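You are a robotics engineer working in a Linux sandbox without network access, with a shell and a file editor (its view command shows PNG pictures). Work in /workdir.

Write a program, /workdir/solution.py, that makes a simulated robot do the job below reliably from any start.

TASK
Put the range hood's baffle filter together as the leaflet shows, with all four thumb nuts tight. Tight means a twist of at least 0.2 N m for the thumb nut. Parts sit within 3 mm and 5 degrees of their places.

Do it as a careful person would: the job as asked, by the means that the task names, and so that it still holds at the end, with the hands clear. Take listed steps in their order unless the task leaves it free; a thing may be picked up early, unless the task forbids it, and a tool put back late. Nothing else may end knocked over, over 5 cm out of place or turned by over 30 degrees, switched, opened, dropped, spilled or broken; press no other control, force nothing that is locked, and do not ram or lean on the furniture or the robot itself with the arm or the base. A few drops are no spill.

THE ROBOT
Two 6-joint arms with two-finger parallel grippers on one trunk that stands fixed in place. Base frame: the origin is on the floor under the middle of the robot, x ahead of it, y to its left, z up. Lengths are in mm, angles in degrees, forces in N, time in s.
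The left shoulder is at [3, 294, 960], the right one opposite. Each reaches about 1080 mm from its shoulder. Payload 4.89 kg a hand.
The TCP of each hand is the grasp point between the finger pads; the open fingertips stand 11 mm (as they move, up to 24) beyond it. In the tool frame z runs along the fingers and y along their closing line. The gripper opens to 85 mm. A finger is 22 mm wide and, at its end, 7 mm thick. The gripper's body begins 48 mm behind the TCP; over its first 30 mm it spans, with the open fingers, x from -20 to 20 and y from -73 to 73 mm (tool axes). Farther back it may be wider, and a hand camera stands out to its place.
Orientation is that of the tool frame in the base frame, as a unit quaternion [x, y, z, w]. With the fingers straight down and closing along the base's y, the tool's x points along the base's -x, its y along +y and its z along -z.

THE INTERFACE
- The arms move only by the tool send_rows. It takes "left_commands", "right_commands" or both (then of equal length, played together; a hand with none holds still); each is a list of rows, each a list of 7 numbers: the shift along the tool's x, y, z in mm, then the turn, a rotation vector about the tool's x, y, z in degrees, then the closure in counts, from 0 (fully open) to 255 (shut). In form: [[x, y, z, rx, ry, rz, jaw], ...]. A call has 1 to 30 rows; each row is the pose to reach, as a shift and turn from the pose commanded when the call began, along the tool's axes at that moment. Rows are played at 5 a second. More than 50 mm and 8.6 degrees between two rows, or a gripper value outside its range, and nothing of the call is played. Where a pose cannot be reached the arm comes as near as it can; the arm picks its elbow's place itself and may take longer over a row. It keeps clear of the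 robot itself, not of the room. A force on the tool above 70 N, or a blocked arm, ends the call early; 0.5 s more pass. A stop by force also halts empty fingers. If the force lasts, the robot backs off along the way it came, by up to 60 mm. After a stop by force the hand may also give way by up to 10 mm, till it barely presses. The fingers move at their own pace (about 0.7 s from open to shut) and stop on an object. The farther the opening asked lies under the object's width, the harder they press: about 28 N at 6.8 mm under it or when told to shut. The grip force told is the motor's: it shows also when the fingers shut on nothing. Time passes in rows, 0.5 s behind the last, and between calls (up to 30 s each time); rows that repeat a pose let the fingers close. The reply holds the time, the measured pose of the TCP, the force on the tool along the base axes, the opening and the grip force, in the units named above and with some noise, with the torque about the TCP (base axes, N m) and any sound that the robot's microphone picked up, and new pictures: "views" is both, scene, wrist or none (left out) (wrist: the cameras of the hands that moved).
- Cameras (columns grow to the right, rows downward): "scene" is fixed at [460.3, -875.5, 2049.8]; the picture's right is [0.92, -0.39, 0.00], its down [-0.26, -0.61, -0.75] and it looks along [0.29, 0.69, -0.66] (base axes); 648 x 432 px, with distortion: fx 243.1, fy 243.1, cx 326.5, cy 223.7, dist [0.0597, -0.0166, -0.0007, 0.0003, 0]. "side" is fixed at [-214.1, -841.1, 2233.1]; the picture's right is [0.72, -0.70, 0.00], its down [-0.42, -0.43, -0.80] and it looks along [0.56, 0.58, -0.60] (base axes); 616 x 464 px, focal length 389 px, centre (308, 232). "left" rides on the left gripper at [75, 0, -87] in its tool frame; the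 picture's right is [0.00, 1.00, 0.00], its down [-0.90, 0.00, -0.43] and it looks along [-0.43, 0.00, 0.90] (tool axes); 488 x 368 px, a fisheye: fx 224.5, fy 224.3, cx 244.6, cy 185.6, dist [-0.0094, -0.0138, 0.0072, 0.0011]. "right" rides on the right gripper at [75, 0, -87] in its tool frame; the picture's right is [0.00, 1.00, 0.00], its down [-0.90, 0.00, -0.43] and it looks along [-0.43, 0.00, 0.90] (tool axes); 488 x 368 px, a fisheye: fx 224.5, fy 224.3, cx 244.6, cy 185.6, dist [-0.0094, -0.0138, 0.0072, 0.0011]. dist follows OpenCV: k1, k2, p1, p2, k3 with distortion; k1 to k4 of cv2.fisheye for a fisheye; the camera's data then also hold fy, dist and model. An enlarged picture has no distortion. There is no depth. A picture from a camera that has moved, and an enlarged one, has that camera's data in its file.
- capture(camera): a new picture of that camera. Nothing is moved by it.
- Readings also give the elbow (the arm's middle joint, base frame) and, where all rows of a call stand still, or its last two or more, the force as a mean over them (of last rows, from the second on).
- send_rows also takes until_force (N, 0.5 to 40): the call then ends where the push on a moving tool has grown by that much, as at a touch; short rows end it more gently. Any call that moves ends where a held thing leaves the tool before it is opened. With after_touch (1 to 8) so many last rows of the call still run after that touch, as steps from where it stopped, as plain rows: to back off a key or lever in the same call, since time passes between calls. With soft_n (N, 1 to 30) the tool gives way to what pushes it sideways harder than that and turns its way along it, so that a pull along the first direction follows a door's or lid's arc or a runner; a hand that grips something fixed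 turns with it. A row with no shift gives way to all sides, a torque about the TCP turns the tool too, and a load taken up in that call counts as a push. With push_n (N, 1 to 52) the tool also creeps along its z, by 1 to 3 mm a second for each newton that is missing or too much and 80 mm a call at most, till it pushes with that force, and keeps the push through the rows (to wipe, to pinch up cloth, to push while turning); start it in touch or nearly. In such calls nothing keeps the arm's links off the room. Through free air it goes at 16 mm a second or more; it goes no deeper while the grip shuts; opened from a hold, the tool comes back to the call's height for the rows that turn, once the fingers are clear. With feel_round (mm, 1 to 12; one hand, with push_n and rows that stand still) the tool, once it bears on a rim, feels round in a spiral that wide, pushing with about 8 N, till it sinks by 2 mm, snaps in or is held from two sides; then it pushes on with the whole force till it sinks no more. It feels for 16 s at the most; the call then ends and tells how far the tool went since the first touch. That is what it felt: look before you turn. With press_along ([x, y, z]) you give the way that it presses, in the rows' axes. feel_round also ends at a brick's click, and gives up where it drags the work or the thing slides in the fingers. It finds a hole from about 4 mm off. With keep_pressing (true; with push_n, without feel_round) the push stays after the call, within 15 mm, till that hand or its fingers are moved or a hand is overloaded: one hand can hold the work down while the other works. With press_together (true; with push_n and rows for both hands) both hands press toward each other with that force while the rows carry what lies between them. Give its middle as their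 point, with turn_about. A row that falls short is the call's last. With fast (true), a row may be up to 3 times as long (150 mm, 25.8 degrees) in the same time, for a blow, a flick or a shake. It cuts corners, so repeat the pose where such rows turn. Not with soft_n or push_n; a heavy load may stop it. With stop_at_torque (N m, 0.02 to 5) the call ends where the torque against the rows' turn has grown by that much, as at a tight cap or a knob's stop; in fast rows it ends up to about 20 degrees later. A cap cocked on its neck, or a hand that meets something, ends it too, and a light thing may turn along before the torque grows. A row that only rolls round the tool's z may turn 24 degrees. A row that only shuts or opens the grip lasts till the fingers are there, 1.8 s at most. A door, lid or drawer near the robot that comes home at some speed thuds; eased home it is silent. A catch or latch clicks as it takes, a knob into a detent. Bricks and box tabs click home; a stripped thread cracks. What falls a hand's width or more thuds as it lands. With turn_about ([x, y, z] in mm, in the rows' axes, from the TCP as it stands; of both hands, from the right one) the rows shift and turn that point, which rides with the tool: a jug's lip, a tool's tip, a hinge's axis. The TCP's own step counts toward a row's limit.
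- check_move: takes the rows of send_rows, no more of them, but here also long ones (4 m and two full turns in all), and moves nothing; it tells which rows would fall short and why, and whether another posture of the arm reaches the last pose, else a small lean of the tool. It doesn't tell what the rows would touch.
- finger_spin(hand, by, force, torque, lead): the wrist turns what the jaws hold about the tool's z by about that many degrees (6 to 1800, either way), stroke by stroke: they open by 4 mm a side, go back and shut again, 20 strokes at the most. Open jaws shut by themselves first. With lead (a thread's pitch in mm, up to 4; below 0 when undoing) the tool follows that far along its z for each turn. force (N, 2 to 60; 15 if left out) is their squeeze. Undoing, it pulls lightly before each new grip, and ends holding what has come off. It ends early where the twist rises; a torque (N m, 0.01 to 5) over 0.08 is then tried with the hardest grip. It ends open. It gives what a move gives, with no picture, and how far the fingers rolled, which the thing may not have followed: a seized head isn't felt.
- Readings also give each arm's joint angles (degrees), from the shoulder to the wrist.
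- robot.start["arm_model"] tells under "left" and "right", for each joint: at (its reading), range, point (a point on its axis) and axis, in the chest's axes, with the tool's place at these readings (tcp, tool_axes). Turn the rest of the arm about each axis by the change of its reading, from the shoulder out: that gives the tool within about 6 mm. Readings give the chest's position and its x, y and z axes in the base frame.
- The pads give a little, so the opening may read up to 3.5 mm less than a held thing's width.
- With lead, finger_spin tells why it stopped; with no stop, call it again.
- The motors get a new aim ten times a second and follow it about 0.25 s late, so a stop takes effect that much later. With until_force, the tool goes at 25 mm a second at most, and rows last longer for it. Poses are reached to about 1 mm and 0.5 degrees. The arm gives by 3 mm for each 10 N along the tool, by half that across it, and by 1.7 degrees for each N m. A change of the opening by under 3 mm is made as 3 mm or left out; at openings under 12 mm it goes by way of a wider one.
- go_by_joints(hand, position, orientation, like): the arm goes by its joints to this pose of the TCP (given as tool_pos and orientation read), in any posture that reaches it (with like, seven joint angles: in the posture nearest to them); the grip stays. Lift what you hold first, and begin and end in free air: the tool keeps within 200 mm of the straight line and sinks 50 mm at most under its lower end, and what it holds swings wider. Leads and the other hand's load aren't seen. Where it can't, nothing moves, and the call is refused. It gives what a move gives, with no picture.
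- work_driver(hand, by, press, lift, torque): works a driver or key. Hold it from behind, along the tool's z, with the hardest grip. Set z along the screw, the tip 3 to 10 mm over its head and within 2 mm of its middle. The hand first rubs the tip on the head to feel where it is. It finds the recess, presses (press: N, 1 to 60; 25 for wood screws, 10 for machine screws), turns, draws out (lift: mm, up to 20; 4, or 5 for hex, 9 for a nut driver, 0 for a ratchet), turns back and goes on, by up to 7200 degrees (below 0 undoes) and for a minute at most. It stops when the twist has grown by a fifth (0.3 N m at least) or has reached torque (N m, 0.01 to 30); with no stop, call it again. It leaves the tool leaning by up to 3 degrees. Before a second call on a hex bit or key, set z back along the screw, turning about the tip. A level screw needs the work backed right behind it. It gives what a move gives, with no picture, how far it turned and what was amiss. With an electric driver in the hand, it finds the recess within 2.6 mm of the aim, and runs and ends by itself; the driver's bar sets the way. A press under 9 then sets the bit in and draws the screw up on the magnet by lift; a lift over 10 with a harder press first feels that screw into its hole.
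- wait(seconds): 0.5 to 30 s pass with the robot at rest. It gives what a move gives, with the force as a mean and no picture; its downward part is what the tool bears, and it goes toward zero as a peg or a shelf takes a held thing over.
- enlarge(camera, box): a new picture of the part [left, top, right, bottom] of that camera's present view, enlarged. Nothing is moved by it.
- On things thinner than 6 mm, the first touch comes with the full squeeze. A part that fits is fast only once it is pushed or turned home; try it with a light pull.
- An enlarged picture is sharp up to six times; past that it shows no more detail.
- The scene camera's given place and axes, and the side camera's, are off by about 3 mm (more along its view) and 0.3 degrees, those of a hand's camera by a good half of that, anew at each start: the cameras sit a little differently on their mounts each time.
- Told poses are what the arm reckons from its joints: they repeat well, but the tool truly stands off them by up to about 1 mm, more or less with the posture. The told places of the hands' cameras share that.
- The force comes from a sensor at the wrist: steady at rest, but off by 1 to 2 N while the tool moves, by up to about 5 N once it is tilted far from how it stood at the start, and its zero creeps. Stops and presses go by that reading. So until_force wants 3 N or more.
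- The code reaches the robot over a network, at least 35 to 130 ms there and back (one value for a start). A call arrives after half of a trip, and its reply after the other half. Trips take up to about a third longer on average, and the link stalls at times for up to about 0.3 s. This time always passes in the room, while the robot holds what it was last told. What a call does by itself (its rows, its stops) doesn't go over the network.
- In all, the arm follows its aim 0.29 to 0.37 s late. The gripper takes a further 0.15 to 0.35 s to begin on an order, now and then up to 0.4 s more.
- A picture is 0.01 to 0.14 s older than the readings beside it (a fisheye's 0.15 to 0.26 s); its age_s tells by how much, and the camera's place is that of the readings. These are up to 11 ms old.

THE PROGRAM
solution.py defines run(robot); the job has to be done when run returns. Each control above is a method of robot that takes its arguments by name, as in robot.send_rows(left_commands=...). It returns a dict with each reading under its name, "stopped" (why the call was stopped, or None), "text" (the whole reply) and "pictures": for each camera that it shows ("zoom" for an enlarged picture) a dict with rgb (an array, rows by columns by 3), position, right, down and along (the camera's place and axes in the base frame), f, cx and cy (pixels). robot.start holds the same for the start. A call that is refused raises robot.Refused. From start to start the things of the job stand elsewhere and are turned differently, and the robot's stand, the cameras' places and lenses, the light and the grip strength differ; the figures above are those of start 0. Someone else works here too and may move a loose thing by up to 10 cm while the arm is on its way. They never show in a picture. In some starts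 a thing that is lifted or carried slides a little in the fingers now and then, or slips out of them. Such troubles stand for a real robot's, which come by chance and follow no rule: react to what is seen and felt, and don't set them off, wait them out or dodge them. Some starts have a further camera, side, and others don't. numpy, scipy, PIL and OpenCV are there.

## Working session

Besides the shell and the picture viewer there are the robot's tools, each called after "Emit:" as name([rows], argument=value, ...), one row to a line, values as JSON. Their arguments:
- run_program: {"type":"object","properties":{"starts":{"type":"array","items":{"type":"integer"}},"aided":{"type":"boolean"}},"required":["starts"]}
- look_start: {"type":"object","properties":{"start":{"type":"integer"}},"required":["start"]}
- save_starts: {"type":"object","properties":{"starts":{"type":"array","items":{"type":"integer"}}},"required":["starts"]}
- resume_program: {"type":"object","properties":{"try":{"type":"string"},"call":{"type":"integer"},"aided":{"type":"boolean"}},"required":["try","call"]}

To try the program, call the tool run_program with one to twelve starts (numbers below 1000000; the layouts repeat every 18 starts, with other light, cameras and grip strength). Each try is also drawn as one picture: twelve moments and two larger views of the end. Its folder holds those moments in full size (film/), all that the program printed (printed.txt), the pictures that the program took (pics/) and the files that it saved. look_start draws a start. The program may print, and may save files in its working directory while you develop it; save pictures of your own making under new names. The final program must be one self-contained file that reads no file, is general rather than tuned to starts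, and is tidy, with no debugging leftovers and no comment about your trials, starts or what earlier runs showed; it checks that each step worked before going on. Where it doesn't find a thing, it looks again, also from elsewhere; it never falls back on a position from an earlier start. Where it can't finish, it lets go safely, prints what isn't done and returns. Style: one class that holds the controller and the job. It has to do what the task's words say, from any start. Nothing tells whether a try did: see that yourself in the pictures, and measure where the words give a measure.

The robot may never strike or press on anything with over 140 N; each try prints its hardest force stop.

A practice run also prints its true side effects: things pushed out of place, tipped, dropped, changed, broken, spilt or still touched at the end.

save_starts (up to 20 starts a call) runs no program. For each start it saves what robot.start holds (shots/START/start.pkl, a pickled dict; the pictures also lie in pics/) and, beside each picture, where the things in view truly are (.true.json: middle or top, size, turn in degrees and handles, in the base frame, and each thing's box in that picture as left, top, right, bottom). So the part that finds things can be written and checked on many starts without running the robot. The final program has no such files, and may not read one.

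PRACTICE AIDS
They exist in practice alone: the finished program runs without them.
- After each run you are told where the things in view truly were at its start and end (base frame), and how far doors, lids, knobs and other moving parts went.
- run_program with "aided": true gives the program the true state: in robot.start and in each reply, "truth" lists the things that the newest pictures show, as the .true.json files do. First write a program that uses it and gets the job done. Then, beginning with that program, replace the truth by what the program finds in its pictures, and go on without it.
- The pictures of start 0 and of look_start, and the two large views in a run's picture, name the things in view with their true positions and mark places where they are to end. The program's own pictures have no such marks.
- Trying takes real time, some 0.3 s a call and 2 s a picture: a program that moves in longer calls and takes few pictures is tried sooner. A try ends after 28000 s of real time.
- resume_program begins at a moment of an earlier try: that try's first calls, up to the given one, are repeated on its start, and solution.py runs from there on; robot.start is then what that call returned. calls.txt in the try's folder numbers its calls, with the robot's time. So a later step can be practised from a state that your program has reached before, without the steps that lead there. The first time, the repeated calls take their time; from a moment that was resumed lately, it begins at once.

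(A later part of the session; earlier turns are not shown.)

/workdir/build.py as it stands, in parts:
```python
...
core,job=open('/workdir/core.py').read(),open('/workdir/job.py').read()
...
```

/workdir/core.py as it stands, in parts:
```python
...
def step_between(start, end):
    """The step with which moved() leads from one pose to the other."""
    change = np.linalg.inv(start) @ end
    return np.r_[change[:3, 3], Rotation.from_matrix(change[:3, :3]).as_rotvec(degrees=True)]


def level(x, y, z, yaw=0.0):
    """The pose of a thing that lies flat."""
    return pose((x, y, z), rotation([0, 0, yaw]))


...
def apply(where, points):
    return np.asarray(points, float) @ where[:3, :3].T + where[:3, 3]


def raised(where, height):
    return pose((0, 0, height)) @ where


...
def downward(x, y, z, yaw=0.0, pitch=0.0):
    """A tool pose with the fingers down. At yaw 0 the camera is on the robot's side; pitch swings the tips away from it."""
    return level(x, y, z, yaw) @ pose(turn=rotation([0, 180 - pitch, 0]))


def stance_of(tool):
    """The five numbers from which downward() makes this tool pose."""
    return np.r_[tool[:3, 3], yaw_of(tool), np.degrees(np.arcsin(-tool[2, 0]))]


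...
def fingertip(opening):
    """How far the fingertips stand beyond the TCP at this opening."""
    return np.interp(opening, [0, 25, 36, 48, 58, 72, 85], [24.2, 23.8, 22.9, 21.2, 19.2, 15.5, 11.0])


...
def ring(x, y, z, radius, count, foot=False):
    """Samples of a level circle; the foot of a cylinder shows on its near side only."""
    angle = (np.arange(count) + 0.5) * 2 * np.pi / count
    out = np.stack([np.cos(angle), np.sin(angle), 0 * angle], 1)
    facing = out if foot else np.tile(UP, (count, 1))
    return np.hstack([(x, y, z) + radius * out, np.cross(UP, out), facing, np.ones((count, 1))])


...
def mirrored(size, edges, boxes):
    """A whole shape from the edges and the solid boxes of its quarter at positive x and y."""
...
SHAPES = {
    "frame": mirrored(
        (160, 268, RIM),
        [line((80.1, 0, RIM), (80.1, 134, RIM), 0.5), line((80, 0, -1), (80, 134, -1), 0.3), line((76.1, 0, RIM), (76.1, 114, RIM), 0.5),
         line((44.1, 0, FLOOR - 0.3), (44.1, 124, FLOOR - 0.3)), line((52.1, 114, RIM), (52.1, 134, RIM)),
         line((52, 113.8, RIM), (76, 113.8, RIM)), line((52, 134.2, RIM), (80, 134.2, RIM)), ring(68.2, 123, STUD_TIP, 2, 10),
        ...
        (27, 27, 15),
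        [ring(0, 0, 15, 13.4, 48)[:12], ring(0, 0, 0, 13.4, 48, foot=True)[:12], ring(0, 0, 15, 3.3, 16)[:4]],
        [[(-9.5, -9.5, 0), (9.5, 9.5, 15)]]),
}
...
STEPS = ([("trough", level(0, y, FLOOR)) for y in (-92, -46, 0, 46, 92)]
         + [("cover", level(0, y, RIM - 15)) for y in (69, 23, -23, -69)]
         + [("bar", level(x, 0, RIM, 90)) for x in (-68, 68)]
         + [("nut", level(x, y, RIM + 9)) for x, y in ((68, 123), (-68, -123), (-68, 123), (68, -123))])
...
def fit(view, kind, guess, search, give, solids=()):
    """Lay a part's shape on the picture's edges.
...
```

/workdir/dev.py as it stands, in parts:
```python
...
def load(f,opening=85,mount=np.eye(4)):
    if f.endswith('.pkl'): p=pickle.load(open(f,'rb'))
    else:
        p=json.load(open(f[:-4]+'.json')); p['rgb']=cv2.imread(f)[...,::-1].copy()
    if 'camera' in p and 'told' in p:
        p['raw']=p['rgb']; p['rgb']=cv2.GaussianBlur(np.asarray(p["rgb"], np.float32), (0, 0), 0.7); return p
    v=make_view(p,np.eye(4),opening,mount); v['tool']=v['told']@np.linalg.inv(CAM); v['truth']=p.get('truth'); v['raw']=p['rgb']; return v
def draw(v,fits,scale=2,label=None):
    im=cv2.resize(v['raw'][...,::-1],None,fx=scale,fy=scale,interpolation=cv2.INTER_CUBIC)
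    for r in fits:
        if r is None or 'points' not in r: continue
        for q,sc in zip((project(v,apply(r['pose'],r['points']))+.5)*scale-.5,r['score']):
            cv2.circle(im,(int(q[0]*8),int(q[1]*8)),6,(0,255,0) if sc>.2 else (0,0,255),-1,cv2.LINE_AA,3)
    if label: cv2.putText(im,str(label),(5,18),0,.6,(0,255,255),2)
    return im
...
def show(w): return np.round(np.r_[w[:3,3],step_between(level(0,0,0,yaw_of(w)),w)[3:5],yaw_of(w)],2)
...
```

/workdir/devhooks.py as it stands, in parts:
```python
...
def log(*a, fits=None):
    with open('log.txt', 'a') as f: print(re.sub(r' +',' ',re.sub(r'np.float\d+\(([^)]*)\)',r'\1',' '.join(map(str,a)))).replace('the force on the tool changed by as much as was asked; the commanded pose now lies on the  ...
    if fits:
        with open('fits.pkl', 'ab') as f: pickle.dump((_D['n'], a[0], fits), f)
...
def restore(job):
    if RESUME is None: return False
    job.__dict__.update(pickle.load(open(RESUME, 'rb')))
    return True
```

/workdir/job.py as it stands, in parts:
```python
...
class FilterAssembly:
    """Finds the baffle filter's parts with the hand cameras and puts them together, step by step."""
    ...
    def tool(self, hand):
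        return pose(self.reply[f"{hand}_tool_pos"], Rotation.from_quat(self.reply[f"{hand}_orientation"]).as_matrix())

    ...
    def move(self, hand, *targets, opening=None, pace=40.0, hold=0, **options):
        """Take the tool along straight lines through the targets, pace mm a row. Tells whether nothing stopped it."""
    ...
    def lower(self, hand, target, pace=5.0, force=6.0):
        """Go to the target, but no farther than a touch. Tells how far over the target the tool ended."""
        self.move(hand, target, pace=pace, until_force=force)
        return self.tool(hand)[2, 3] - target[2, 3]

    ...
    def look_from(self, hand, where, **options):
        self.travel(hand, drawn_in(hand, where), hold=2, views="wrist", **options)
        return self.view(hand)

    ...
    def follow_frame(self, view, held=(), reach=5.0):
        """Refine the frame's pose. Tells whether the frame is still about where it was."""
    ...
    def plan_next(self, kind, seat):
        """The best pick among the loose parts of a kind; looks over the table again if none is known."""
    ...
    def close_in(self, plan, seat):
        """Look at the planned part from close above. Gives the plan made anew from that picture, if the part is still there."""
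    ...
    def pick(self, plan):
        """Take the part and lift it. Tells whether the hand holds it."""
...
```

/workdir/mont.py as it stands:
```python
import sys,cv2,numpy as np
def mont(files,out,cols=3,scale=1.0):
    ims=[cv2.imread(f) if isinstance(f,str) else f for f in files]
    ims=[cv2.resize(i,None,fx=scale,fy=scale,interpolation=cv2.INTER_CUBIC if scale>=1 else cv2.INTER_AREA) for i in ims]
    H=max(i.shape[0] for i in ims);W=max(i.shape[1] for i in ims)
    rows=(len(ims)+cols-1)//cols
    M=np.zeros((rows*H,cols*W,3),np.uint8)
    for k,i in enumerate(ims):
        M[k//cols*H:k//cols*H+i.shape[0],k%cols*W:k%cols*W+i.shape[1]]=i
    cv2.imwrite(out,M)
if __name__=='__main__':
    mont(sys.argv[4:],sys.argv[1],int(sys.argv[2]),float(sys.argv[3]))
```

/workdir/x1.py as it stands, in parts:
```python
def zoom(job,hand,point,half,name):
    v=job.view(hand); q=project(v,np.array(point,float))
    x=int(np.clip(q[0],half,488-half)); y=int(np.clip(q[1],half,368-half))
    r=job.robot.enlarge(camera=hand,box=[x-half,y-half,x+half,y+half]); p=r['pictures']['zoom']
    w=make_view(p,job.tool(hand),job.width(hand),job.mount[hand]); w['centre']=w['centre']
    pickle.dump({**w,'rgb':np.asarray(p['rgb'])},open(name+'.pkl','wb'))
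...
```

```bash
cd /workdir && sed -n 420,500p job.py && cat devhooks.py build.py dev.py sv.py x1.py && ls runs/011_start11 runs/011_start11/views
```

```text
    def line_up(self, plan, seat, height):
        """Bring the held part over its seat, that high over the table, and measure it and the frame there."""
        target = raised(self.frame @ seat, height - seat[2, 3]) @ plan["grip"]
        view = self.look_from("right", target, pace=30)
        if not self.holds(plan) or not self.find_in_hand(plan, view):
            return False
        return self.follow_frame(view, [(plan["kind"], view["tool"] @ np.linalg.inv(plan["grip"]))])

    def enter(self, plan, seat):
        """Lower the held part into its seat, as far as the fingers fit beside its neighbours. Tells whether it went in."""
        kind = plan["kind"]
        beside = any(other == kind and apart(at, seat) < 50 for other, at in self.seated)
        for nudge in ((0, 0), (0.9, 0), (-0.9, 0), (0, 1), (0, -1)):
            if not self.line_up(plan, seat, ENTRY[kind]):
                return False
            home = self.frame @ seat @ level(*nudge, 0) @ plan["grip"]
            ribs = apply(plan["grip"], [(x, 0, fingertip(self.width("right")) - RIB_SETBACK) for x in (-7, 7)])
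            gap = max(SHAPES[kind]["size"][2] - ribs[:, 2].min() if beside else 0, 0) or -1.5
            self.move("right", raised(home, ENTRY[kind] - seat[2, 3]), hold=1)
            short = self.lower("right", raised(home, gap), pace=1.5) + gap
            log('insert', kind, 'gap', round(gap, 2), 'short', round(short, 2), step_between(home, self.tool('right')).round(2))  #DEV
            if short < max(gap, 0) + 2.5 or kind == "nut":
                return self.holds(plan)
            self.move("right", raised(home, ENTRY[kind] + 10 - seat[2, 3]), pace=10)
        return False

    def insert(self, plan, seat):
        """Lower the held part onto its seat and let go."""
        kind = plan["kind"]
        if not (self.line_up(plan, seat, CARRY) and self.enter(plan, seat)):
            return False
        if kind == "nut":  #DEV
            return True  #DEV
        self.set_jaws("right", SHAPES[kind]["size"][1] + 4)
        self.move("right", raised(self.aim["right"], 30), pace=10)
        self.rise("right", HOVER, opening=WIDE_OPEN, hold=3, views="wrist")
        view = self.view("right")
        self.seated.append((kind, seat))
        self.follow_frame(view)
        found = fit(view, kind, self.frame @ seat, (3, 3, 0, 0, 0, 1), (5, 5, 2, 0.5, 2, 3), [("frame", self.frame), *self.fitted()[:-1]])
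        log('  seated', round(found['quality'], 2), step_between(self.frame @ seat, found['pose']).round(2), fits=[found])  #DEV
        return True

    def fit_part(self, kind, seat):
        for _ in range(12):
            plan = self.close_in(self.plan_next(kind, seat), seat)
            if plan is None or not self.pick(plan):
                continue
            if not plan["direct"]:
                self.put_down(plan)
            elif self.insert(plan, seat):
                return
            else:
                raise RuntimeError("insert")
        raise RuntimeError(f"a {kind} could not be seated")

    def assemble(self):
        if not restore(self):  #DEV
          self.prepare()
        for kind, seat in STEPS[len(self.seated):11]:
            checkpoint(self)  #DEV
            self.fit_part(kind, seat)
        checkpoint(self)  #DEV


def run(robot):
    job = FilterAssembly(robot)
    try:
        job.assemble()
    except RuntimeError as trouble:
        print(f"Not finished: {trouble}.")
import pickle, os, re
np.set_printoptions(suppress=True, linewidth=250)
_D = {'n': 0, 'fits': {}, 'job': None}
RESUME = None
def show(w): return np.round(np.r_[w[:3,3],step_between(level(0,0,0,yaw_of(w)),w)[3:5],yaw_of(w)],2)
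def sounds(reply):
    return [l for l in reply['text'].split('\n') if re.search('sound|heard|microphone|short', l, re.I)] or ''
def log(*a, fits=None):
    with open('log.txt', 'a') as f: print(re.sub(r' +',' ',re.sub(r'np.float\d+\(([^)]*)\)',r'\1',' '.join(map(str,a)))).replace('the force on the tool changed by as much as was asked; the commanded pose now lies on the row\'s line, as far along as the tool got','TOUCH'), file=f)
    if fits:
        with open('fits.pkl', 'ab') as f: pickle.dump((_D['n'], a[0], fits), f)
def keep_view(job, view, picture):
    _D['n'] += 1
    os.makedirs('views', exist_ok=True)
    pickle.dump({**view, 'rgb': np.asarray(picture['rgb']), 'truth': job.reply.get('truth'), 'frame': job.frame, 'seated': list(job.seated), 'table': job.table}, open(f"views/{_D['n']:03d}.pkl", 'wb'))
    log(' view', _D['n'])
def checkpoint(job):
    state = {k: v for k, v in job.__dict__.items() if k not in ('robot', 'reply')}
    state['loose'] = [{**p, 'view': None} for p in job.loose]
    pickle.dump(state, open(f"state{len(job.seated)}.pkl", 'wb'))
    log('CHECKPOINT', len(job.seated), 'clock', job.reply['clock'], [(p['kind'], *p['pose'][:2,3].round().astype(int).tolist(), round(float(p['score']),2)) for p in job.loose])
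def restore(job):
    if RESUME is None: return False
    job.__dict__.update(pickle.load(open(RESUME, 'rb')))
    return True
import sys,re
mode=sys.argv[1] if len(sys.argv)>1 else 'dev'
core,job=open('/workdir/core.py').read(),open('/workdir/job.py').read()
if mode=='final':
    src=core+'\n\n'+job
    src=''.join(l for l in src.splitlines(True) if '#DEV' not in l)
    src=re.sub(r',\n\s*\}\n','}\n',src) if False else src
else:
    hooks=open('/workdir/devhooks.py').read()
    if len(sys.argv)>2 and sys.argv[2]!='-': hooks=hooks.replace('RESUME = None',f'RESUME = {sys.argv[2]!r}')
    src=core+'\n\n'+hooks+'\n\n'+job
    if len(sys.argv)>3: src+='\n\n'+open(sys.argv[3]).read()
open('/workdir/solution.py','w').write(src)
compile(src,'solution.py','exec')
import pickle,json,glob,numpy as np,cv2
from core import *
from mont import mont
c,s=np.cos(np.radians(25.46)),np.sin(np.radians(25.46))
CAM=pose((75,0,-87),np.array([[0,1,0],[-c,0,-s],[-s,0,c]]).T)
def load(f,opening=85,mount=np.eye(4)):
    if f.endswith('.pkl'): p=pickle.load(open(f,'rb'))
    else:
        p=json.load(open(f[:-4]+'.json')); p['rgb']=cv2.imread(f)[...,::-1].copy()
    if 'camera' in p and 'told' in p:
        p['raw']=p['rgb']; p['rgb']=cv2.GaussianBlur(np.asarray(p["rgb"], np.float32), (0, 0), 0.7); return p
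    v=make_view(p,np.eye(4),opening,mount); v['tool']=v['told']@np.linalg.inv(CAM); v['truth']=p.get('truth'); v['raw']=p['rgb']; return v
def draw(v,fits,scale=2,label=None):
    im=cv2.resize(v['raw'][...,::-1],None,fx=scale,fy=scale,interpolation=cv2.INTER_CUBIC)
    for r in fits:
        if r is None or 'points' not in r: continue
        for q,sc in zip((project(v,apply(r['pose'],r['points']))+.5)*scale-.5,r['score']):
            cv2.circle(im,(int(q[0]*8),int(q[1]*8)),6,(0,255,0) if sc>.2 else (0,0,255),-1,cv2.LINE_AA,3)
    if label: cv2.putText(im,str(label),(5,18),0,.6,(0,255,255),2)
    return im
KIND={'filter frame':'frame','grease trough':'trough','baffle cover':'cover','clamp bar':'bar','thumb nut':'nut'}
def truth(s):
    T={}
    for f in glob.glob(f'/workdir/shots/{s%18}/pics/*.true.json'):
        for t in json.load(open(f))['things']:
            k=KIND[t['name']]; T[(k,tuple(t['centre']))]=(k,level(*t['centre'][:2],740,t['yaw']+(0 if k=='bar' else 90)))
    return list(T.values())
def show(w): return np.round(np.r_[w[:3,3],step_between(level(0,0,0,yaw_of(w)),w)[3:5],yaw_of(w)],2)
np.set_printoptions(suppress=True,linewidth=200)
"""sv.py run cols scale view... : montage of views with fits"""
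import sys
from dev import *
def fits(run):
    out=[]
    try:
        with open(f'{run}/fits.pkl','rb') as f:
            while True: out.append(pickle.load(f))
    except (EOFError,FileNotFoundError): return out
if __name__=='__main__':
    run=glob.glob(f'/workdir/runs/{sys.argv[1]}*')[0]; F=fits(run); ims=[]
    for n in sys.argv[4:]:
        raw=n.endswith('r'); n=int(n.rstrip('r'))
        v=load(f'{run}/views/{n:03d}.pkl')
        ims.append(draw(v,[] if raw else [r for m,t,fs in F if m==n for r in fs],float(sys.argv[3]),n))
    mont(ims,'/workdir/v/a.png',int(sys.argv[2]))
def zoom(job,hand,point,half,name):
    v=job.view(hand); q=project(v,np.array(point,float))
    x=int(np.clip(q[0],half,488-half)); y=int(np.clip(q[1],half,368-half))
    r=job.robot.enlarge(camera=hand,box=[x-half,y-half,x+half,y+half]); p=r['pictures']['zoom']
    w=make_view(p,job.tool(hand),job.width(hand),job.mount[hand]); w['centre']=w['centre']
    pickle.dump({**w,'rgb':np.asarray(p['rgb'])},open(name+'.pkl','wb'))
def touch(job,where,expect,name):
    t=where@downward(0,0,fingertip(0)); t[2,3]=job.table+expect+fingertip(0)
    job.travel('right',raised(t,70-expect),opening=0,hold=2); job.move('right',raised(t,7))
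    job.lower('right',raised(t,-6),pace=0.5,force=3)
    r=job.robot.wait(seconds=0.5)
    log('TOUCH',name,round(r['right_tool_pos'][2]-fingertip(0)-job.table,2),r['right_contact_force'])
    job.rise('right',100)
def run(robot):
    job=FilterAssembly(robot); restore(job); F=job.frame
    P={k:min([p for p in job.loose if p['kind']==k],key=lambda p:apart(p['pose'],level(*c,0)))['pose'] for k,c in dict(trough=(709,61),cover=(785,-562),bar=(700,-177),nut=(710,-486)).items()}
    for k in P: P[k]=level(*P[k][:3,3],wrapped(yaw_of(P[k]),180))
    touch(job,F@level(0,20,0),0,'table'); touch(job,F@level(0,-92,0),5,'seated1'); touch(job,F@level(0,-46,0),5,'seated2'); touch(job,F@level(58,46,0,90),3,'floor')
    touch(job,F@level(-68,123,0),45,'stud'); touch(job,F@level(-78,0,0,90),25,'rim');  touch(job,F@level(-51,23,0),30,'pin'); touch(job,F@level(-65,69,0,90),24,'divider'); touch(job,F@level(0,129,0),10,'cross')
    touch(job,P['trough'],1,'troughfloor'); touch(job,P['trough']@level(0,17,0),15,'troughwall'); touch(job,P['trough']@level(100,0,0),0,'table2')
    touch(job,P['bar'],9,'bar'); touch(job,P['cover'],15,'cover'); touch(job,P['nut'],15,'nut'); touch(job,P['nut']@level(0,0,0)@pose(P['nut'][:3,:3].T@[40,-10,0]),0,'table3')
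    for k in P:
        W=P[k]; L=SHAPES[k]['size'][0]/2
        for i,(dx,dy,yaw,pitch,z) in enumerate([(0,0,0,0,110),(-20,0,60,0,100),(-20,0,-60,0,100),(-110,0,0,25,90)]):
            job.look_from('right',downward(W[0,3]+dx,W[1,3]+dy,job.table+z,yaw,pitch),opening=85)
            pickle.dump(pickle.load(open(f"views/{_D['n']:03d}.pkl",'rb')),open(f'{k}{i}.pkl','wb'))
            if k=='nut': zoom(job,'right',apply(W,(0,0,8)),41,f'{k}{i}a')
            else:
                zoom(job,'right',apply(W,(-L+15,0,8)),60,f'{k}{i}a'); zoom(job,'right',apply(W,(L-15,0,8)),45,f'{k}{i}b')
    job.look_from('right',F@downward(-20,-46,100,0,0),opening=85); zoom(job,'right',apply(F,(55,-50,15)),45,'seatfar'); zoom(job,'right',apply(F,(-55,-50,15)),70,'seatnear')
    job.look_from('right',F@downward(0,-30,100,-80,10),opening=85); zoom(job,'right',apply(F,(55,-20,15)),60,'seatside')
    job.travel('right',downward(640,-120,930,90,0),opening=36)
    job.move('left',downward(600,200,1000,-70,0)); job.move('left',downward(640,90,930,-90,45),hold=2)
    zoom(job,'left',(640,-120,935),45,'fingers')
    pickle.dump(P,open('P.pkl','wb'))
runs/011_start11:
calls.txt
film
film.png
fits.pkl
log.txt
n0.pkl
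n1.pkl
n2.pkl
n3.pkl
n4.pkl
n5.pkl
n6.pkl
pics
printed.txt
solution.py
views

runs/011_start11/views:
001.pkl
002.pkl
003.pkl
004.pkl
005.pkl
006.pkl
007.pkl
008.pkl
009.pkl
010.pkl
011.pkl
012.pkl
013.pkl
014.pkl
015.pkl
```

```bash
cd /workdir && cat > zz.py <<'E'
import sys
from dev import *
run=glob.glob(f'/workdir/runs/{sys.argv[1]}*')[0]
ims=[]
for n in sys.argv[3:]:
    v=load(f'{run}/{n}.pkl'); im=v['raw'][...,::-1].copy(); cv2.putText(im,n,(5,18),0,.6,(0,255,255),2); ims.append(im)
mont(ims,'/workdir/v/b.png',int(sys.argv[2]))
E
python3 zz.py 011 3 n0 n1 n2 && python3 sv.py 011 2 1.5 2 4 4r 6r
```

```text
(no output)
```

View /workdir/v/b.png

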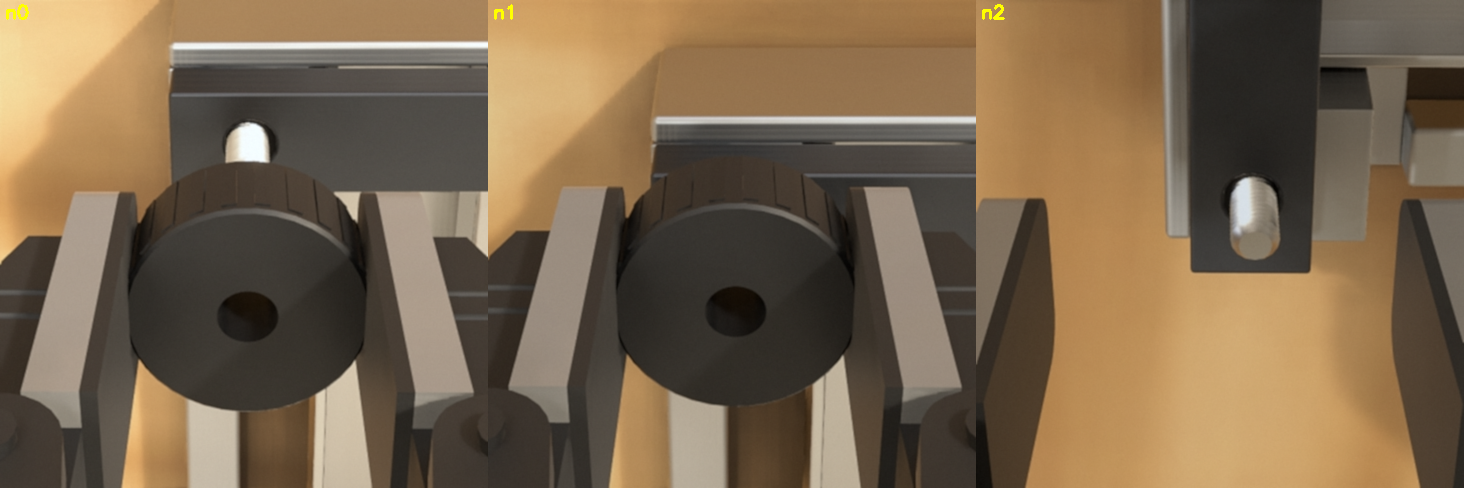

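View /workdir/v/a.png

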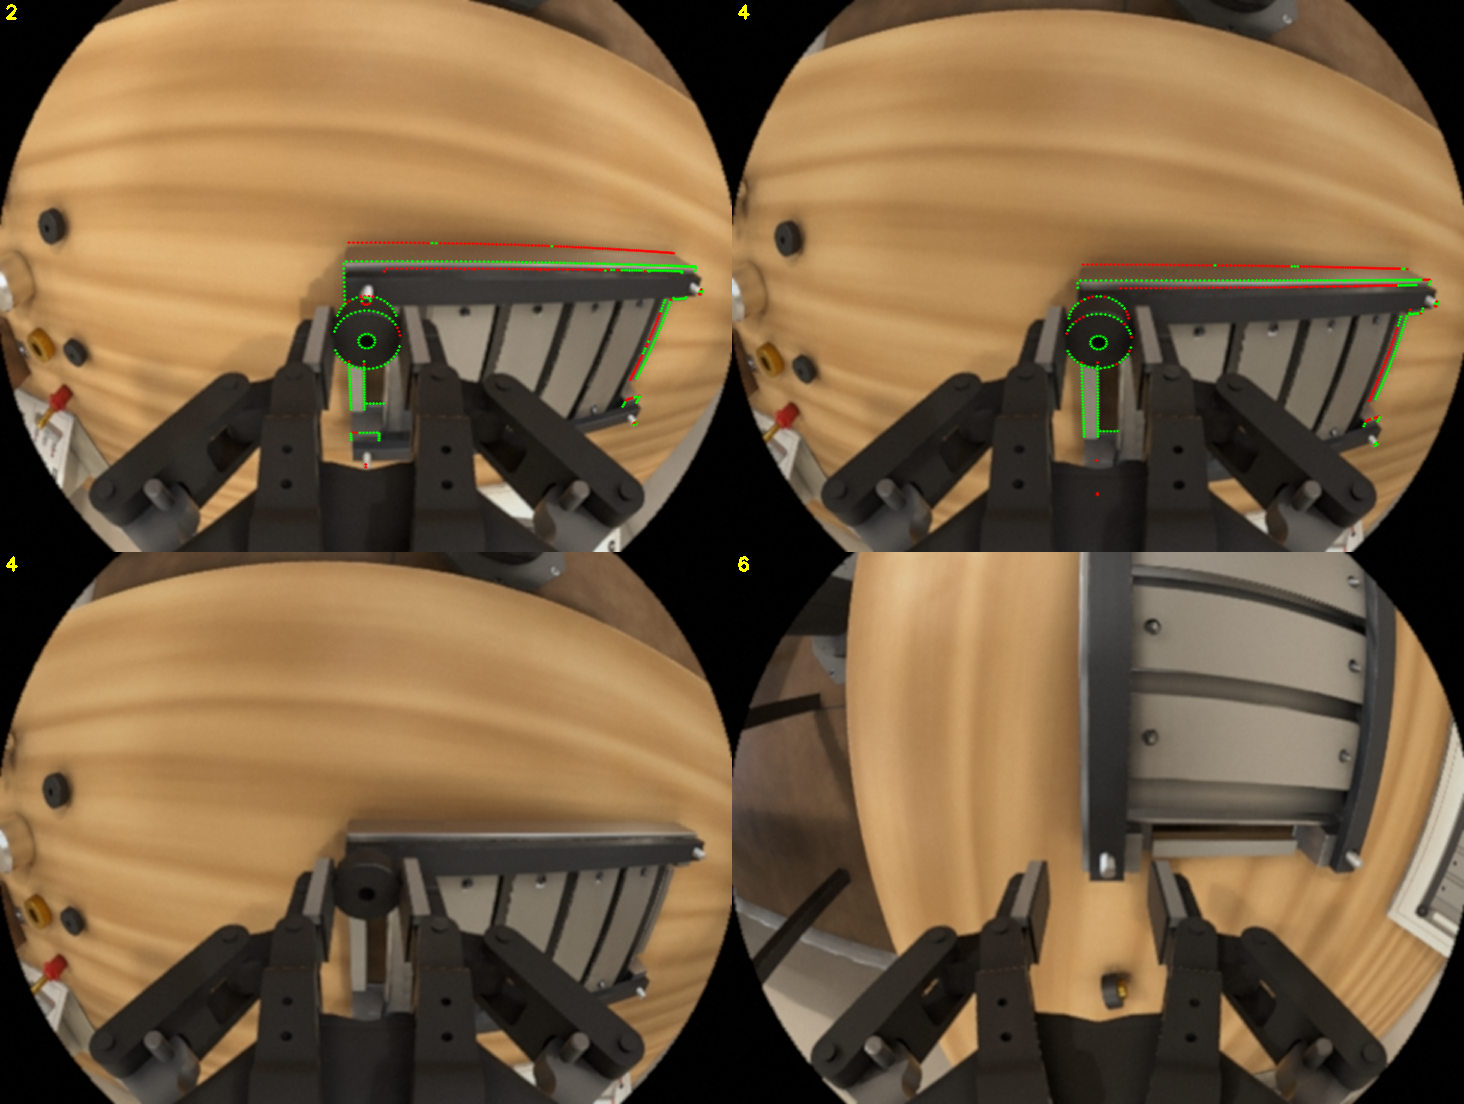

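```bash
cd /workdir && python3 - <<'E'
from dev import *
ims=[]
for n in (6,8,14):
    v=load(f'runs/011_start11/views/{n:03d}.pkl'); im=v['raw'][265:325,225:285,::-1]; ims.append(cv2.resize(im,None,fx=7,fy=7,interpolation=cv2.INTER_CUBIC))
mont(ims,'v/b.png',3)
E
tail -12 runs/011_start11/calls.txt | cut -c1-300; python3 - <<'E'
import pickle
s=pickle.load(open('/workdir/shots/0/start.pkl','rb'))
for j in s['arm_model']['right']['joints'] if 'joints' in s['arm_model']['right'] else s['arm_model']['right']: print(j)
print(s['text'])
E
grep -h "allow" runs/010_start11/log.txt | head -3; cat shots/0/pics/*right.true.json | head -60
```

```text
207 501.9 s finger_spin
208 502.9 s send_rows
209 503.0 s enlarge
210 505.2 s finger_spin
211 506.3 s send_rows
212 506.4 s enlarge
213 508.6 s finger_spin
214 509.7 s send_rows
215 509.8 s enlarge
216 512.0 s finger_spin
217 513.1 s send_rows
218 513.2 s enlarge
at
range
point
axis
slides
tcp
tool_axes
clock: 0.0
left_tool_pos: [558.0, 48.7, 1054.4]
left_orientation: [0.001, 1.0, 0.0, 0.001]
left_contact_force: [0.0, 0.0, 0.0]
left_torque: [0.0, 0.0, 0.0]
left_gripper_width: 85.0
left_gripper_force: 0.2
left_joint angles: [24.2, 16.5, 0.0, 84.0, 100.5, 90.0, 24.1]
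left_elbow: [166.9, 364.0, 1368.1]
right_tool_pos: [512.8, -463.5, 1030.0]
right_orientation: [0.001, 1.0, 0.001, 0.0]
right_contact_force: [0.0, 0.0, 0.0]
right_torque: [0.0, 0.0, 0.0]
right_gripper_width: 85.0
right_gripper_force: 0.2
right_joint angles: [-22.6, -5.6, 0.0, 112.0, 106.4, 90.0, -22.6]
right_elbow: [25.0, -398.0, 1383.0]
chest position: [-0.1, 0.1, 960.0]
chest axes: [[1.0, 0.0, 0.0], [0.0, 1.0, 0.0], [0.0, 0.0, 1.0]]
right joints allow a turn about the tool's z of: [170.0, -170.0]
{"time_s": 0.0, "things": [{"name": "filter frame", "centre": [856.0, -181.0, 763.0], "size": [268.0, 160.0, 46.0], "yaw": 95.0, "tilt": 0, "foot_top_z": [740.0, 786.0], "box": [300, 236, 406, 304]}, {"name": "grease trough", "centre": [698.0, -3.0, 747.0], "size": [36.0, 150.0, 15.0], "yaw": -93.0, "tilt": 0, "foot_top_z": [740.0, 755.0], "box": [406, 188, 439, 242]}, {"name": "grease trough", "centre": [710.0, 62.0, 747.0], "size": [36.0, 150.0, 15.0], "yaw": -92.0, "tilt": 0, "foot_top_z": [740.0, 755.0], "box": [420, 191, 450, 242]}, {"name": "grease trough", "centre": [720.0, 152.0, 747.0], "size": [36.0, 150.0, 15.0], "yaw": -116.0, "tilt": 0, "foot_top_z": [740.0, 755.0], "box": [433, 194, 467, 241]}, {"name": "grease trough", "centre": [883.0, 4.0, 747.0], "size": [36.0, 150.0, 15.0], "yaw": -82.0, "tilt": 0, "foot_top_z": [740.0, 755.0], "box": [392, 245, 414, 277]}, {"name": "grease trough", "centre": [858.0, 134.0, 747.0], "size": [36.0, 150.0, 15.0], "yaw": 165.0, "tilt": 0, "foot_top_z": [740.0, 755.0], "box": [413, 241, 446, 268]}, {"name": "baffle cover", "centre": [738.0, -364.0, 747.0], "size": [36.0, 150.0, 15.0], "yaw": -91.0, "tilt": 0, "foot_top_z": [740.0, 755.0], "box": [280, 206, 306, 266]}, {"name": "baffle cover", "centre": [695.0, -428.0, 747.0], "size":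 [36.0, 150.0, 15.0], "yaw": -85.0, "tilt": 0, "foot_top_z": [740.0, 755.0], "box": [251, 187, 275, 253]}, {"name": "baffle cover", "centre": [785.0, -562.0, 747.0], "size": [36.0, 150.0, 15.0], "yaw": -81.0, "tilt": 0, "foot_top_z": [740.0, 755.0], "box": [183, 225, 216, 279]}, {"name": "baffle cover", "centre": [888.0, -428.0, 747.0], "size": [36.0, 150.0, 15.0], "yaw": -95.0, "tilt": 0, "foot_top_z": [740.0, 755.0], "box": [249, 261, 272, 304]}, {"name": "clamp bar", "centre": [622.0, -185.0, 744.0], "size": [268.0, 16.0, 9.0], "yaw": -89.0, "tilt": 0, "foot_top_z": [740.0, 749.0], "box": [320, 183, 421, 194]}, {"name": "clamp bar", "centre": [701.0, -177.0, 744.0], "size": [268.0, 16.0, 9.0], "yaw": -83.0, "tilt": 0, "foot_top_z": [740.0, 749.0], "box": [316, 207, 416, 233]}, {"name": "thumb nut", "centre": [710.0, -486.0, 748.0], "size": [27.0, 27.0, 15.0], "yaw": 149.0, "tilt": 0, "foot_top_z": [740.0, 755.0], "box": [226, 222, 241, 236]}, {"name": "thumb nut", "centre": [645.0, -546.0, 748.0], "size": [27.0, 27.0, 15.0], "yaw": -91.0, "tilt": 0, "foot_top_z": [740.0, 755.0], "box": [194, 193, 209, 209]}, {"name": "thumb nut", "centre": [956.0, -596.0, 748.0], "size": [27.0, 27.0, 15.0], "yaw": 23.0, "tilt": 0, "foot_top_z": [740.0, 755.0], "box": [191, 294, 202, 303]}, {"name": "thumb nut", "centre": [949.0, -513.0, 748.0], "size": [27.0, 27.0, 15.0], "yaw": -76.0, "tilt": 0, "foot_top_z": [740.0, 755.0], "box": [222, 294, 231, 303]}]}
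```

View /workdir/v/b.png

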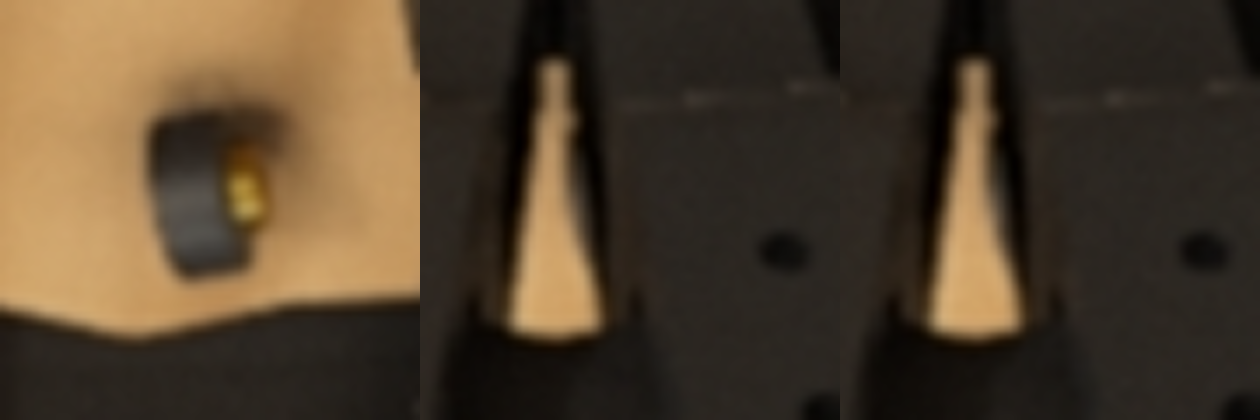

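```bash
cd /workdir && ls runs/*/nut*a.pkl && python3 - <<'E'
from dev import *
import core
def setnut(foot,r=13.4,rf=13.4):
    SHAPES['nut']=mirrored((27,27,15),[ring(0,0,15,r,48)[:12],ring(0,0,foot,rf,48,foot=True)[:12],ring(0,0,15,3.3,16)[:4]],[[(-9.5,-9.5,foot),(9.5,9.5,15)]])
ims=[]
run=glob.glob('runs/*/nut0a.pkl')[0][:-9]
P=pickle.load(open(run+'P.pkl','rb'))['nut']
for f in ['nut0a','nut1a','nut3a']:
    v=load(run+f+'.pkl')
    best=[]
    for foot in (2,3,3.5,4,4.5,5,6):
        setnut(foot); r=fit(v,'nut',P,(3,3,0,0,0,0),(5,5,.3,.1,.1,1)); best.append((round(r['quality'],3),foot,r))
    print(f,[b[:2] for b in best]); q,foot,r=max(best,key=lambda b:b[0]); print(show(r['pose'])); ims.append(draw(v,[r],1,f))
for f in ['n0','n1']:
    v=load('runs/011_start11/'+f+'.pkl'); G=v['tool']@np.linalg.inv(downward(0,0,3.5+fingertip(27)))
    best=[]
    for foot in (2,3,3.5,4,4.5,5,6):
        setnut(foot); r=fit(v,'nut',G,(3,1,3,0,0,0),(5,5,3,.1,.1,1)); best.append((round(r['quality'],3),foot,r))
    print(f,[b[:2] for b in best]); q,foot,r=max(best,key=lambda b:b[0]); print(step_between(G,r['pose']).round(2)); ims.append(draw(v,[r],1,f))
mont(ims,'v/b.png',3)
E
```

```text
runs/008_start0/nut0a.pkl
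runs/008_start0/nut1a.pkl
runs/008_start0/nut2a.pkl
runs/008_start0/nut3a.pkl
nut0a [(np.float64(0.622), 2), (np.float64(0.65), 3), (np.float64(0.68), 3.5), (np.float64(0.702), 4), (np.float64(0.711), 4.5), (np.float64(0.707), 5), (np.float64(0.662), 6)]
[ 709.16 -486.12  740.46   -0.01    0.01   -0.07]
nut1a [(np.float64(0.611), 2), (np.float64(0.626), 3), (np.float64(0.659), 3.5), (np.float64(0.688), 4), (np.float64(0.703), 4.5), (np.float64(0.701), 5), (np.float64(0.639), 6)]
[ 709.5  -486.53  740.48   -0.      0.     -0.07]
nut3a [(np.float64(0.586), 2), (np.float64(0.579), 3), (np.float64(0.584), 3.5), (np.float64(0.588), 4), (np.float64(0.665), 4.5), (np.float64(0.693), 5), (np.float64(0.57), 6)]
[ 707.54 -485.88  740.28    0.      0.01   -0.07]
n0 [(np.float64(0.632), 2), (np.float64(0.683), 3), (np.float64(0.689), 3.5), (np.float64(0.666), 4), (np.float64(0.677), 4.5), (np.float64(0.678), 5), (np.float64(0.605), 6)]
[-0.19 -0.11 -0.61 -0.    0.03  0.  ]
n1 [(np.float64(0.611), 2), (np.float64(0.646), 3), (np.float64(0.645), 3.5), (np.float64(0.625), 4), (np.float64(0.615), 4.5), (np.float64(0.613), 5), (np.float64(0.55), 6)]
[ 0.01 -0.34 -0.91 -0.01  0.   -0.  ]
```

View /workdir/v/b.png

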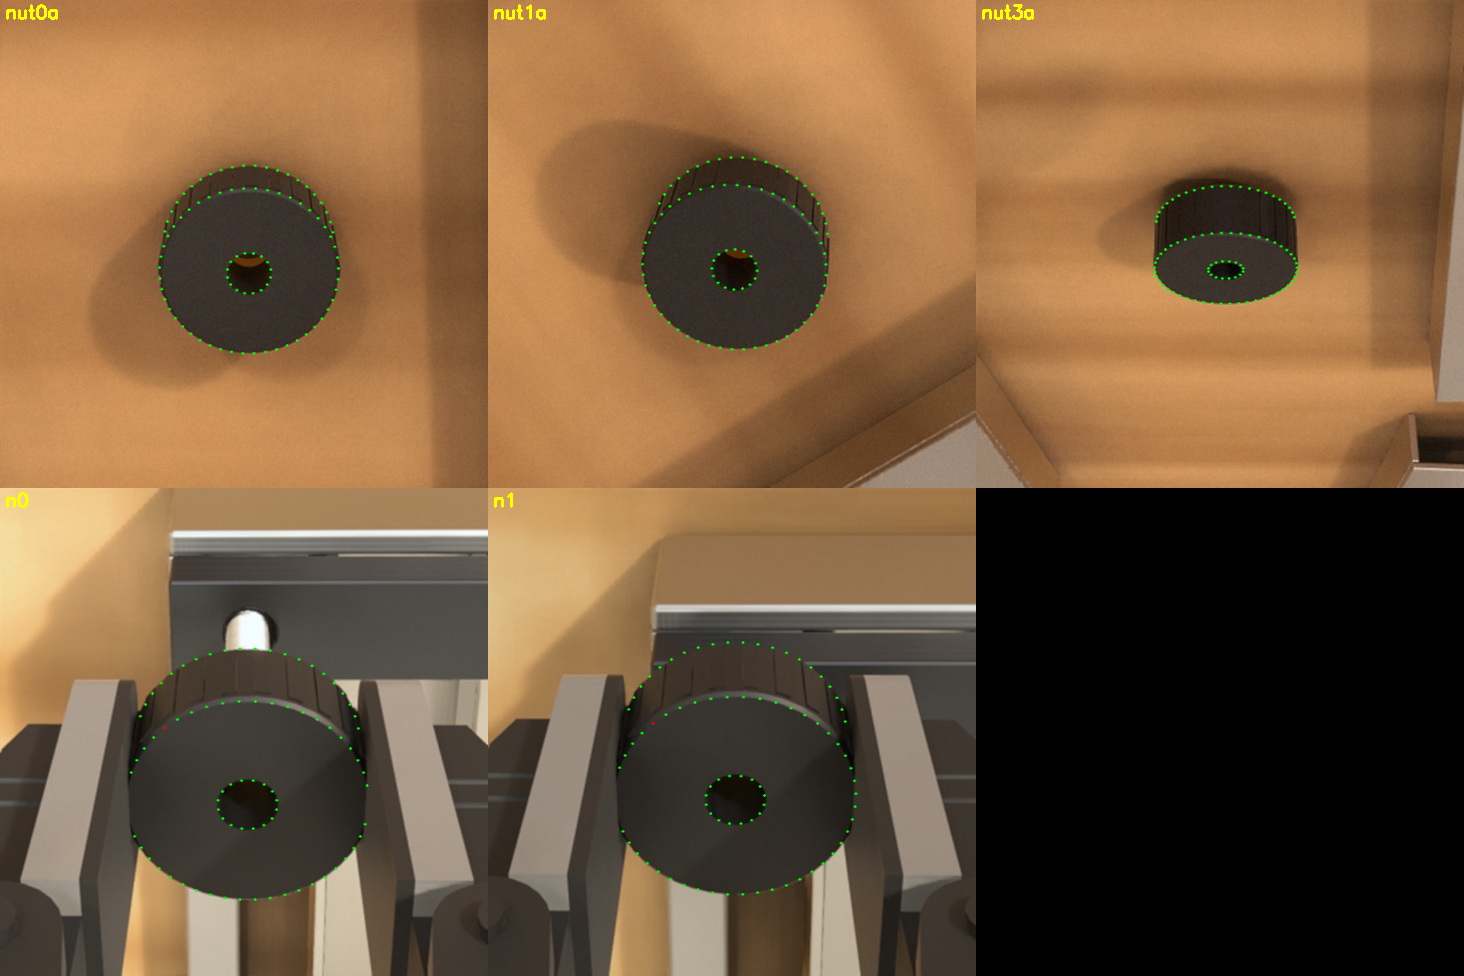

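```bash
cd /workdir && python3 - <<'E'
import pickle
s=pickle.load(open('/workdir/shots/0/start.pkl','rb'))
print(s['arm_model']['right']['range'],s['arm_model']['right']['at'], list(s.keys()))
E
python3 - <<'E'
s=open('/workdir/core.py').read()
s=s.replace("ring(0, 0, 0, 13.4, 48, foot=True)[:12]","ring(0, 0, 4.8, 13.4, 48, foot=True)[:12]").replace("[[(-9.5, -9.5, 0), (9.5, 9.5, 15)]]","[[(-9.5, -9.5, 5), (9.5, 9.5, 15)]]")
open('/workdir/core.py','w').write(s)
E
cat > x2.py <<'E'
exec(open('/workdir/x1.py').read().split('def run')[0])
def brief(r):
    return [l for l in r['text'].split('\n') if not re.match('left|chest|right_elbow|right_ori',l)]
def sync(job,r,name):
    job.reply=r; job.aim['right']=job.tool('right')
    log(name,stance_of(job.aim['right']).round(1),'nutz',round(job.aim['right'][2,3]-job.table-fingertip(27)-3.5,2),' | '.join(brief(r)))
def run(robot):
    job=FilterAssembly(robot); restore(job)
    kind,seat=STEPS[12]
    plan=job.close_in(job.plan_next(kind,seat),seat); job.pick(plan)
    seat=seat@level(0,0,0,90)
    for h in (62,52):
        v=job.look_from('right',raised(job.frame@seat,h-seat[2,3])@plan['grip'],pace=30)
        G=v['tool']@np.linalg.inv(plan['grip']); r=fit(v,'nut',G,(3,0,0,0,0,0),(5,.3,.2,.1,.1,1)); log('held',r['quality'],step_between(G,r['pose']).round(2),fits=[r])
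        plan['grip']=np.linalg.inv(r['pose'])@v['tool']
        job.follow_frame(v,[('nut',r['pose'])])
        zoom(job,'right',apply(job.tool('right'),(0,0,28)),45,f'n{h}')
    home=job.frame@seat@plan['grip']
    job.move('right',raised(home,14),hold=1)
    log('short',job.lower('right',raised(home,0),pace=1,force=4)); sync(job,job.reply,'TOUCH')
    zoom(job,'right',apply(job.tool('right'),(0,0,28)),45,'n1')
    c=round(3*(85-job.opening['right']))
    sync(job,robot.send_rows(right_commands=[[0,0,0,0,0,0,c]]*6,push_n=6),'PUSH')
    for i in range(2):
        sync(job,robot.send_rows(right_commands=[[0,0,0,0,0,20*k,c] for k in range(1,6)],push_n=6,stop_at_torque=0.3),'TURN')
    zoom(job,'right',apply(job.tool('right'),(0,0,28)),45,'n2')
    sync(job,robot.send_rows(right_commands=[[0,0,-.5*k,0,0,0,c] for k in range(1,9)],until_force=4),'PULL')
E
python3 build.py dev /workdir/runs/010_start11/state11.pkl x2.py
```

```text
[[-170.0, 170.0], [-95.0, 112.0], [0.0, 0.0], [2.0, 164.0], [-66.0, 273.0], [-170.0, 170.0], [-175.0, 175.0]] [-22.63, -5.55, 0.0, 111.98, 106.37, 89.97, -22.56] ['stopped', 'text', 'clock', 'left_tool_pos', 'left_orientation', 'left_contact_force', 'left_torque', 'left_gripper_width', 'left_gripper_force', 'left_joint angles', 'left_elbow', 'right_tool_pos', 'right_orientation', 'right_contact_force', 'right_torque', 'right_gripper_width', 'right_gripper_force', 'right_joint angles', 'right_elbow', 'chest position', 'chest axes', 'pictures', 'arm_model']
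```

Emit:
resume_program(try="010_start11", call=190, aided=true)

```text
start 11: the program ran to its end; ended at 500 s after 20 calls; force stops 0; side effects: bf nut0 is still touched; picture: runs/012_start11/film.png
truly, at the start (base frame, mm): filter frame middle [804.0, -193.0, 763.0], turned -85.0 degrees; grease trough middle [696.0, -4.0, 747.0], turned -88.0 degrees; grease trough middle [740.0, 89.0, 747.0], turned -96.0 degrees; grease trough middle [742.0, 182.0, 747.0], turned -104.0 degrees; grease trough middle [893.0, -7.0, 747.0], turned -93.0 degrees; grease trough middle [979.0, 127.0, 747.0], turned 106.0 degrees; baffle cover middle [710.0, -375.0, 747.0], turned -91.0 degrees; baffle cover middle [758.0, -487.0, 747.0], turned -84.0 degrees; baffle cover middle [898.0, -382.0, 747.0], turned -97.0 degrees; baffle cover middle [950.0, -507.0, 747.0], turned 85.0 degrees; clamp bar middle [654.0, -194.0, 744.0], turned -92.0 degrees; clamp bar middle [601.0, -232.0, 744.0], turned -93.0 degrees; thumb nut middle [634.0, -435.0, 748.0], turned -112.0 degrees; thumb nut middle [852.0, -587.0, 748.0], turned -25.0 degrees; thumb nut middle [729.0, -564.0, 748.0], turned 75.0 degrees; thumb nut middle [1069.0, -565.0, 748.0], turned 76.0 degrees
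truly, at the end (base frame, mm): filter frame middle [804.0, -193.0, 763.0], turned -85.0 degrees; grease trough middle [811.0, -285.0, 752.0], turned -85.0 degrees; grease trough middle [809.0, -239.0, 752.0], turned -85.0 degrees; grease trough middle [804.0, -193.0, 752.0], turned -85.0 degrees; grease trough middle [796.0, -101.0, 752.0], turned 95.0 degrees; baffle cover middle [797.0, -124.0, 759.0], turned -85.0 degrees; baffle cover middle [806.0, -215.0, 760.0], turned -85.0 degrees; baffle cover middle [802.0, -169.0, 760.0], turned -85.0 degrees; baffle cover middle [810.0, -261.0, 759.0], turned 95.0 degrees; clamp bar middle [736.0, -198.0, 771.0], turned -85.0 degrees; clamp bar middle [871.0, -186.0, 771.0], turned -85.0 degrees; thumb nut middle [747.0, -321.0, 789.0], turned 149.0 degrees; thumb nut middle [852.0, -587.0, 748.0], turned -25.0 degrees; thumb nut middle [729.0, -564.0, 748.0], turned 75.0 degrees; thumb nut middle [1069.0, -565.0, 748.0], turned 76.0 degrees; bell cover middle [780.0, -655.0, 761.0], turned -90.0 degrees
```

```bash
cd /workdir && cut -c1-700 runs/012_start11/log.txt | tail -22; python3 zz.py 012 2 n62 n52 n1 n2
```

```text
held 0.5666672354363442 [ 0.18 0.17 -0.06 -0.01 0.01 0. ]
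 frame free 0.57 [-1.04 0.18 -0.01 -0.01 0.07 0.51]
 frame 0.55 [ 0.01 0.22 0.03 -0. -0. 0.01]
 view 3
 move right [ 746.9 -321.5 818.6 95. 0. ] miss [-0.14 -0.22 0.5 0.16 0.01 -0.15] F [0.0, 0.1, -0.1] T [-0.03, 0.0, 0.02] w 26.0 21.8 None 486.1 
 view 4
held 0.5540944186151471 [ 0.13 -0.02 -0.01 -0.01 0. 0. ]
 frame free 0.6 [-0.13 -0.35 -0.04 0.01 0.05 0.11]
 frame 0.6 [ 0.03 -0.36 -0.03 0. 0. 0. ]
 view 5
 move right [ 746.9 -322. 816.6 95. 0. ] miss [-0.54 -0.2 0.4 0.16 0.02 -0.15] F [-0.3, -0.1, -0.1] T [0.01, -0.04, 0.01] w 26.0 21.6 None 487.4 
 move right [ 746.9 -322. 802.6 95. 0. ] miss [-0.47 0.21 -6. 0.16 0.02 -0.15] F [-0.6, -0.3, 0.3] T [-0.02, 0.0, 0.02] w 26.0 21.7 stopped in row 9 (right hand): TOUCH 489.8 
short 5.995356408040948
TOUCH [ 746.7 -321.5 808.6 95.2 -0. ] nutz 42.06 clock: 489.8 | right_tool_pos: [746.7, -321.5, 808.6] | right_contact_force: [-0.6, -0.3, 0.3] | right_torque: [-0.02, 0.0, 0.02] | right_gripper_width: 26.0 | right_gripper_force: 21.7 | right_joint angles: [-3.0, 39.3, 0.0, 88.2, 127.6, 90.0, -98.2] | right joints allow a turn about the tool's z of: [270.0, -70.0] | stopped in row 9 (right hand): TOUCH
 move right [ 746.7 -321.5 808.6 95.2 -0. ] miss [0. 0. 0. 0.16 0. 0. ] F [-0.4, 0.1, 0.2] T [-0.06, 0.04, 0.01] w 26.0 21.7 None 490.9 
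 view 6
PUSH [ 746.7 -321.5 808.6 95.2 -0. ] nutz 42.06 clock: 492.8 | right_tool_pos: [746.7, -321.5, 808.6] | right_contact_force: [-2.3, 0.0, 6.4] | right_mean force: [-2.88, 0.5, 5.6] | right_torque: [-0.04, -0.01, -0.01] | right_gripper_width: 26.0 | right_gripper_force: 21.4 | right_joint angles: [-3.0, 39.3, 0.0, 88.3, 127.7, 90.0, -98.2] | right joints allow a turn about the tool's z of: [270.0, -70.0]
TURN [ 746.2 -321. 808.4 -5. -0.1] nutz 41.86 clock: 494.6 | right_tool_pos: [746.2, -321.0, 808.4] | right_contact_force: [-4.2, 2.2, 5.2] | right_torque: [-0.18, 0.03, 0.03] | right_gripper_width: 26.0 | right_gripper_force: 21.9 | right_joint angles: [-2.9, 39.4, 0.0, 88.0, 127.2, 90.1, 2.1] | right joints allow a turn about the tool's z of: [170.0, -170.0]
TURN [ 746.7 -320.6 808.2 -105. 0. ] nutz 41.66 clock: 496.5 | right_tool_pos: [746.7, -320.6, 808.2] | right_contact_force: [-1.1, 3.4, 4.7] | right_torque: [0.08, 0.21, 0.04] | right_gripper_width: 26.0 | right_gripper_force: 21.6 | right_joint angles: [-2.9, 39.5, 0.0, 87.8, 127.0, 89.9, 101.9] | right joints allow a turn about the tool's z of: [70.0, -270.0]
 move right [ 746.7 -320.6 808.2 -105. 0. ] miss [ 0. 0. 0.1 0.32 -0. -0. ] F [-1.9, 3.2, 4.7] T [0.1, 0.15, 0.03] w 26.0 21.8 None 497.6 
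 view 7
PULL [ 746.7 -320.6 808.1 -105. 0. ] nutz 41.56 clock: 499.8 | right_tool_pos: [746.7, -320.6, 808.1] | right_contact_force: [-0.2, 0.1, 0.4] | right_torque: [0.09, 0.12, 0.02] | right_gripper_width: 26.0 | right_gripper_force: 21.4 | right_joint angles: [-2.9, 39.5, 0.0, 87.9, 127.1, 90.0, 102.1] | right joints allow a turn about the tool's z of: [70.0, -270.0] | stopped in row 8 (right hand): TOUCH
```

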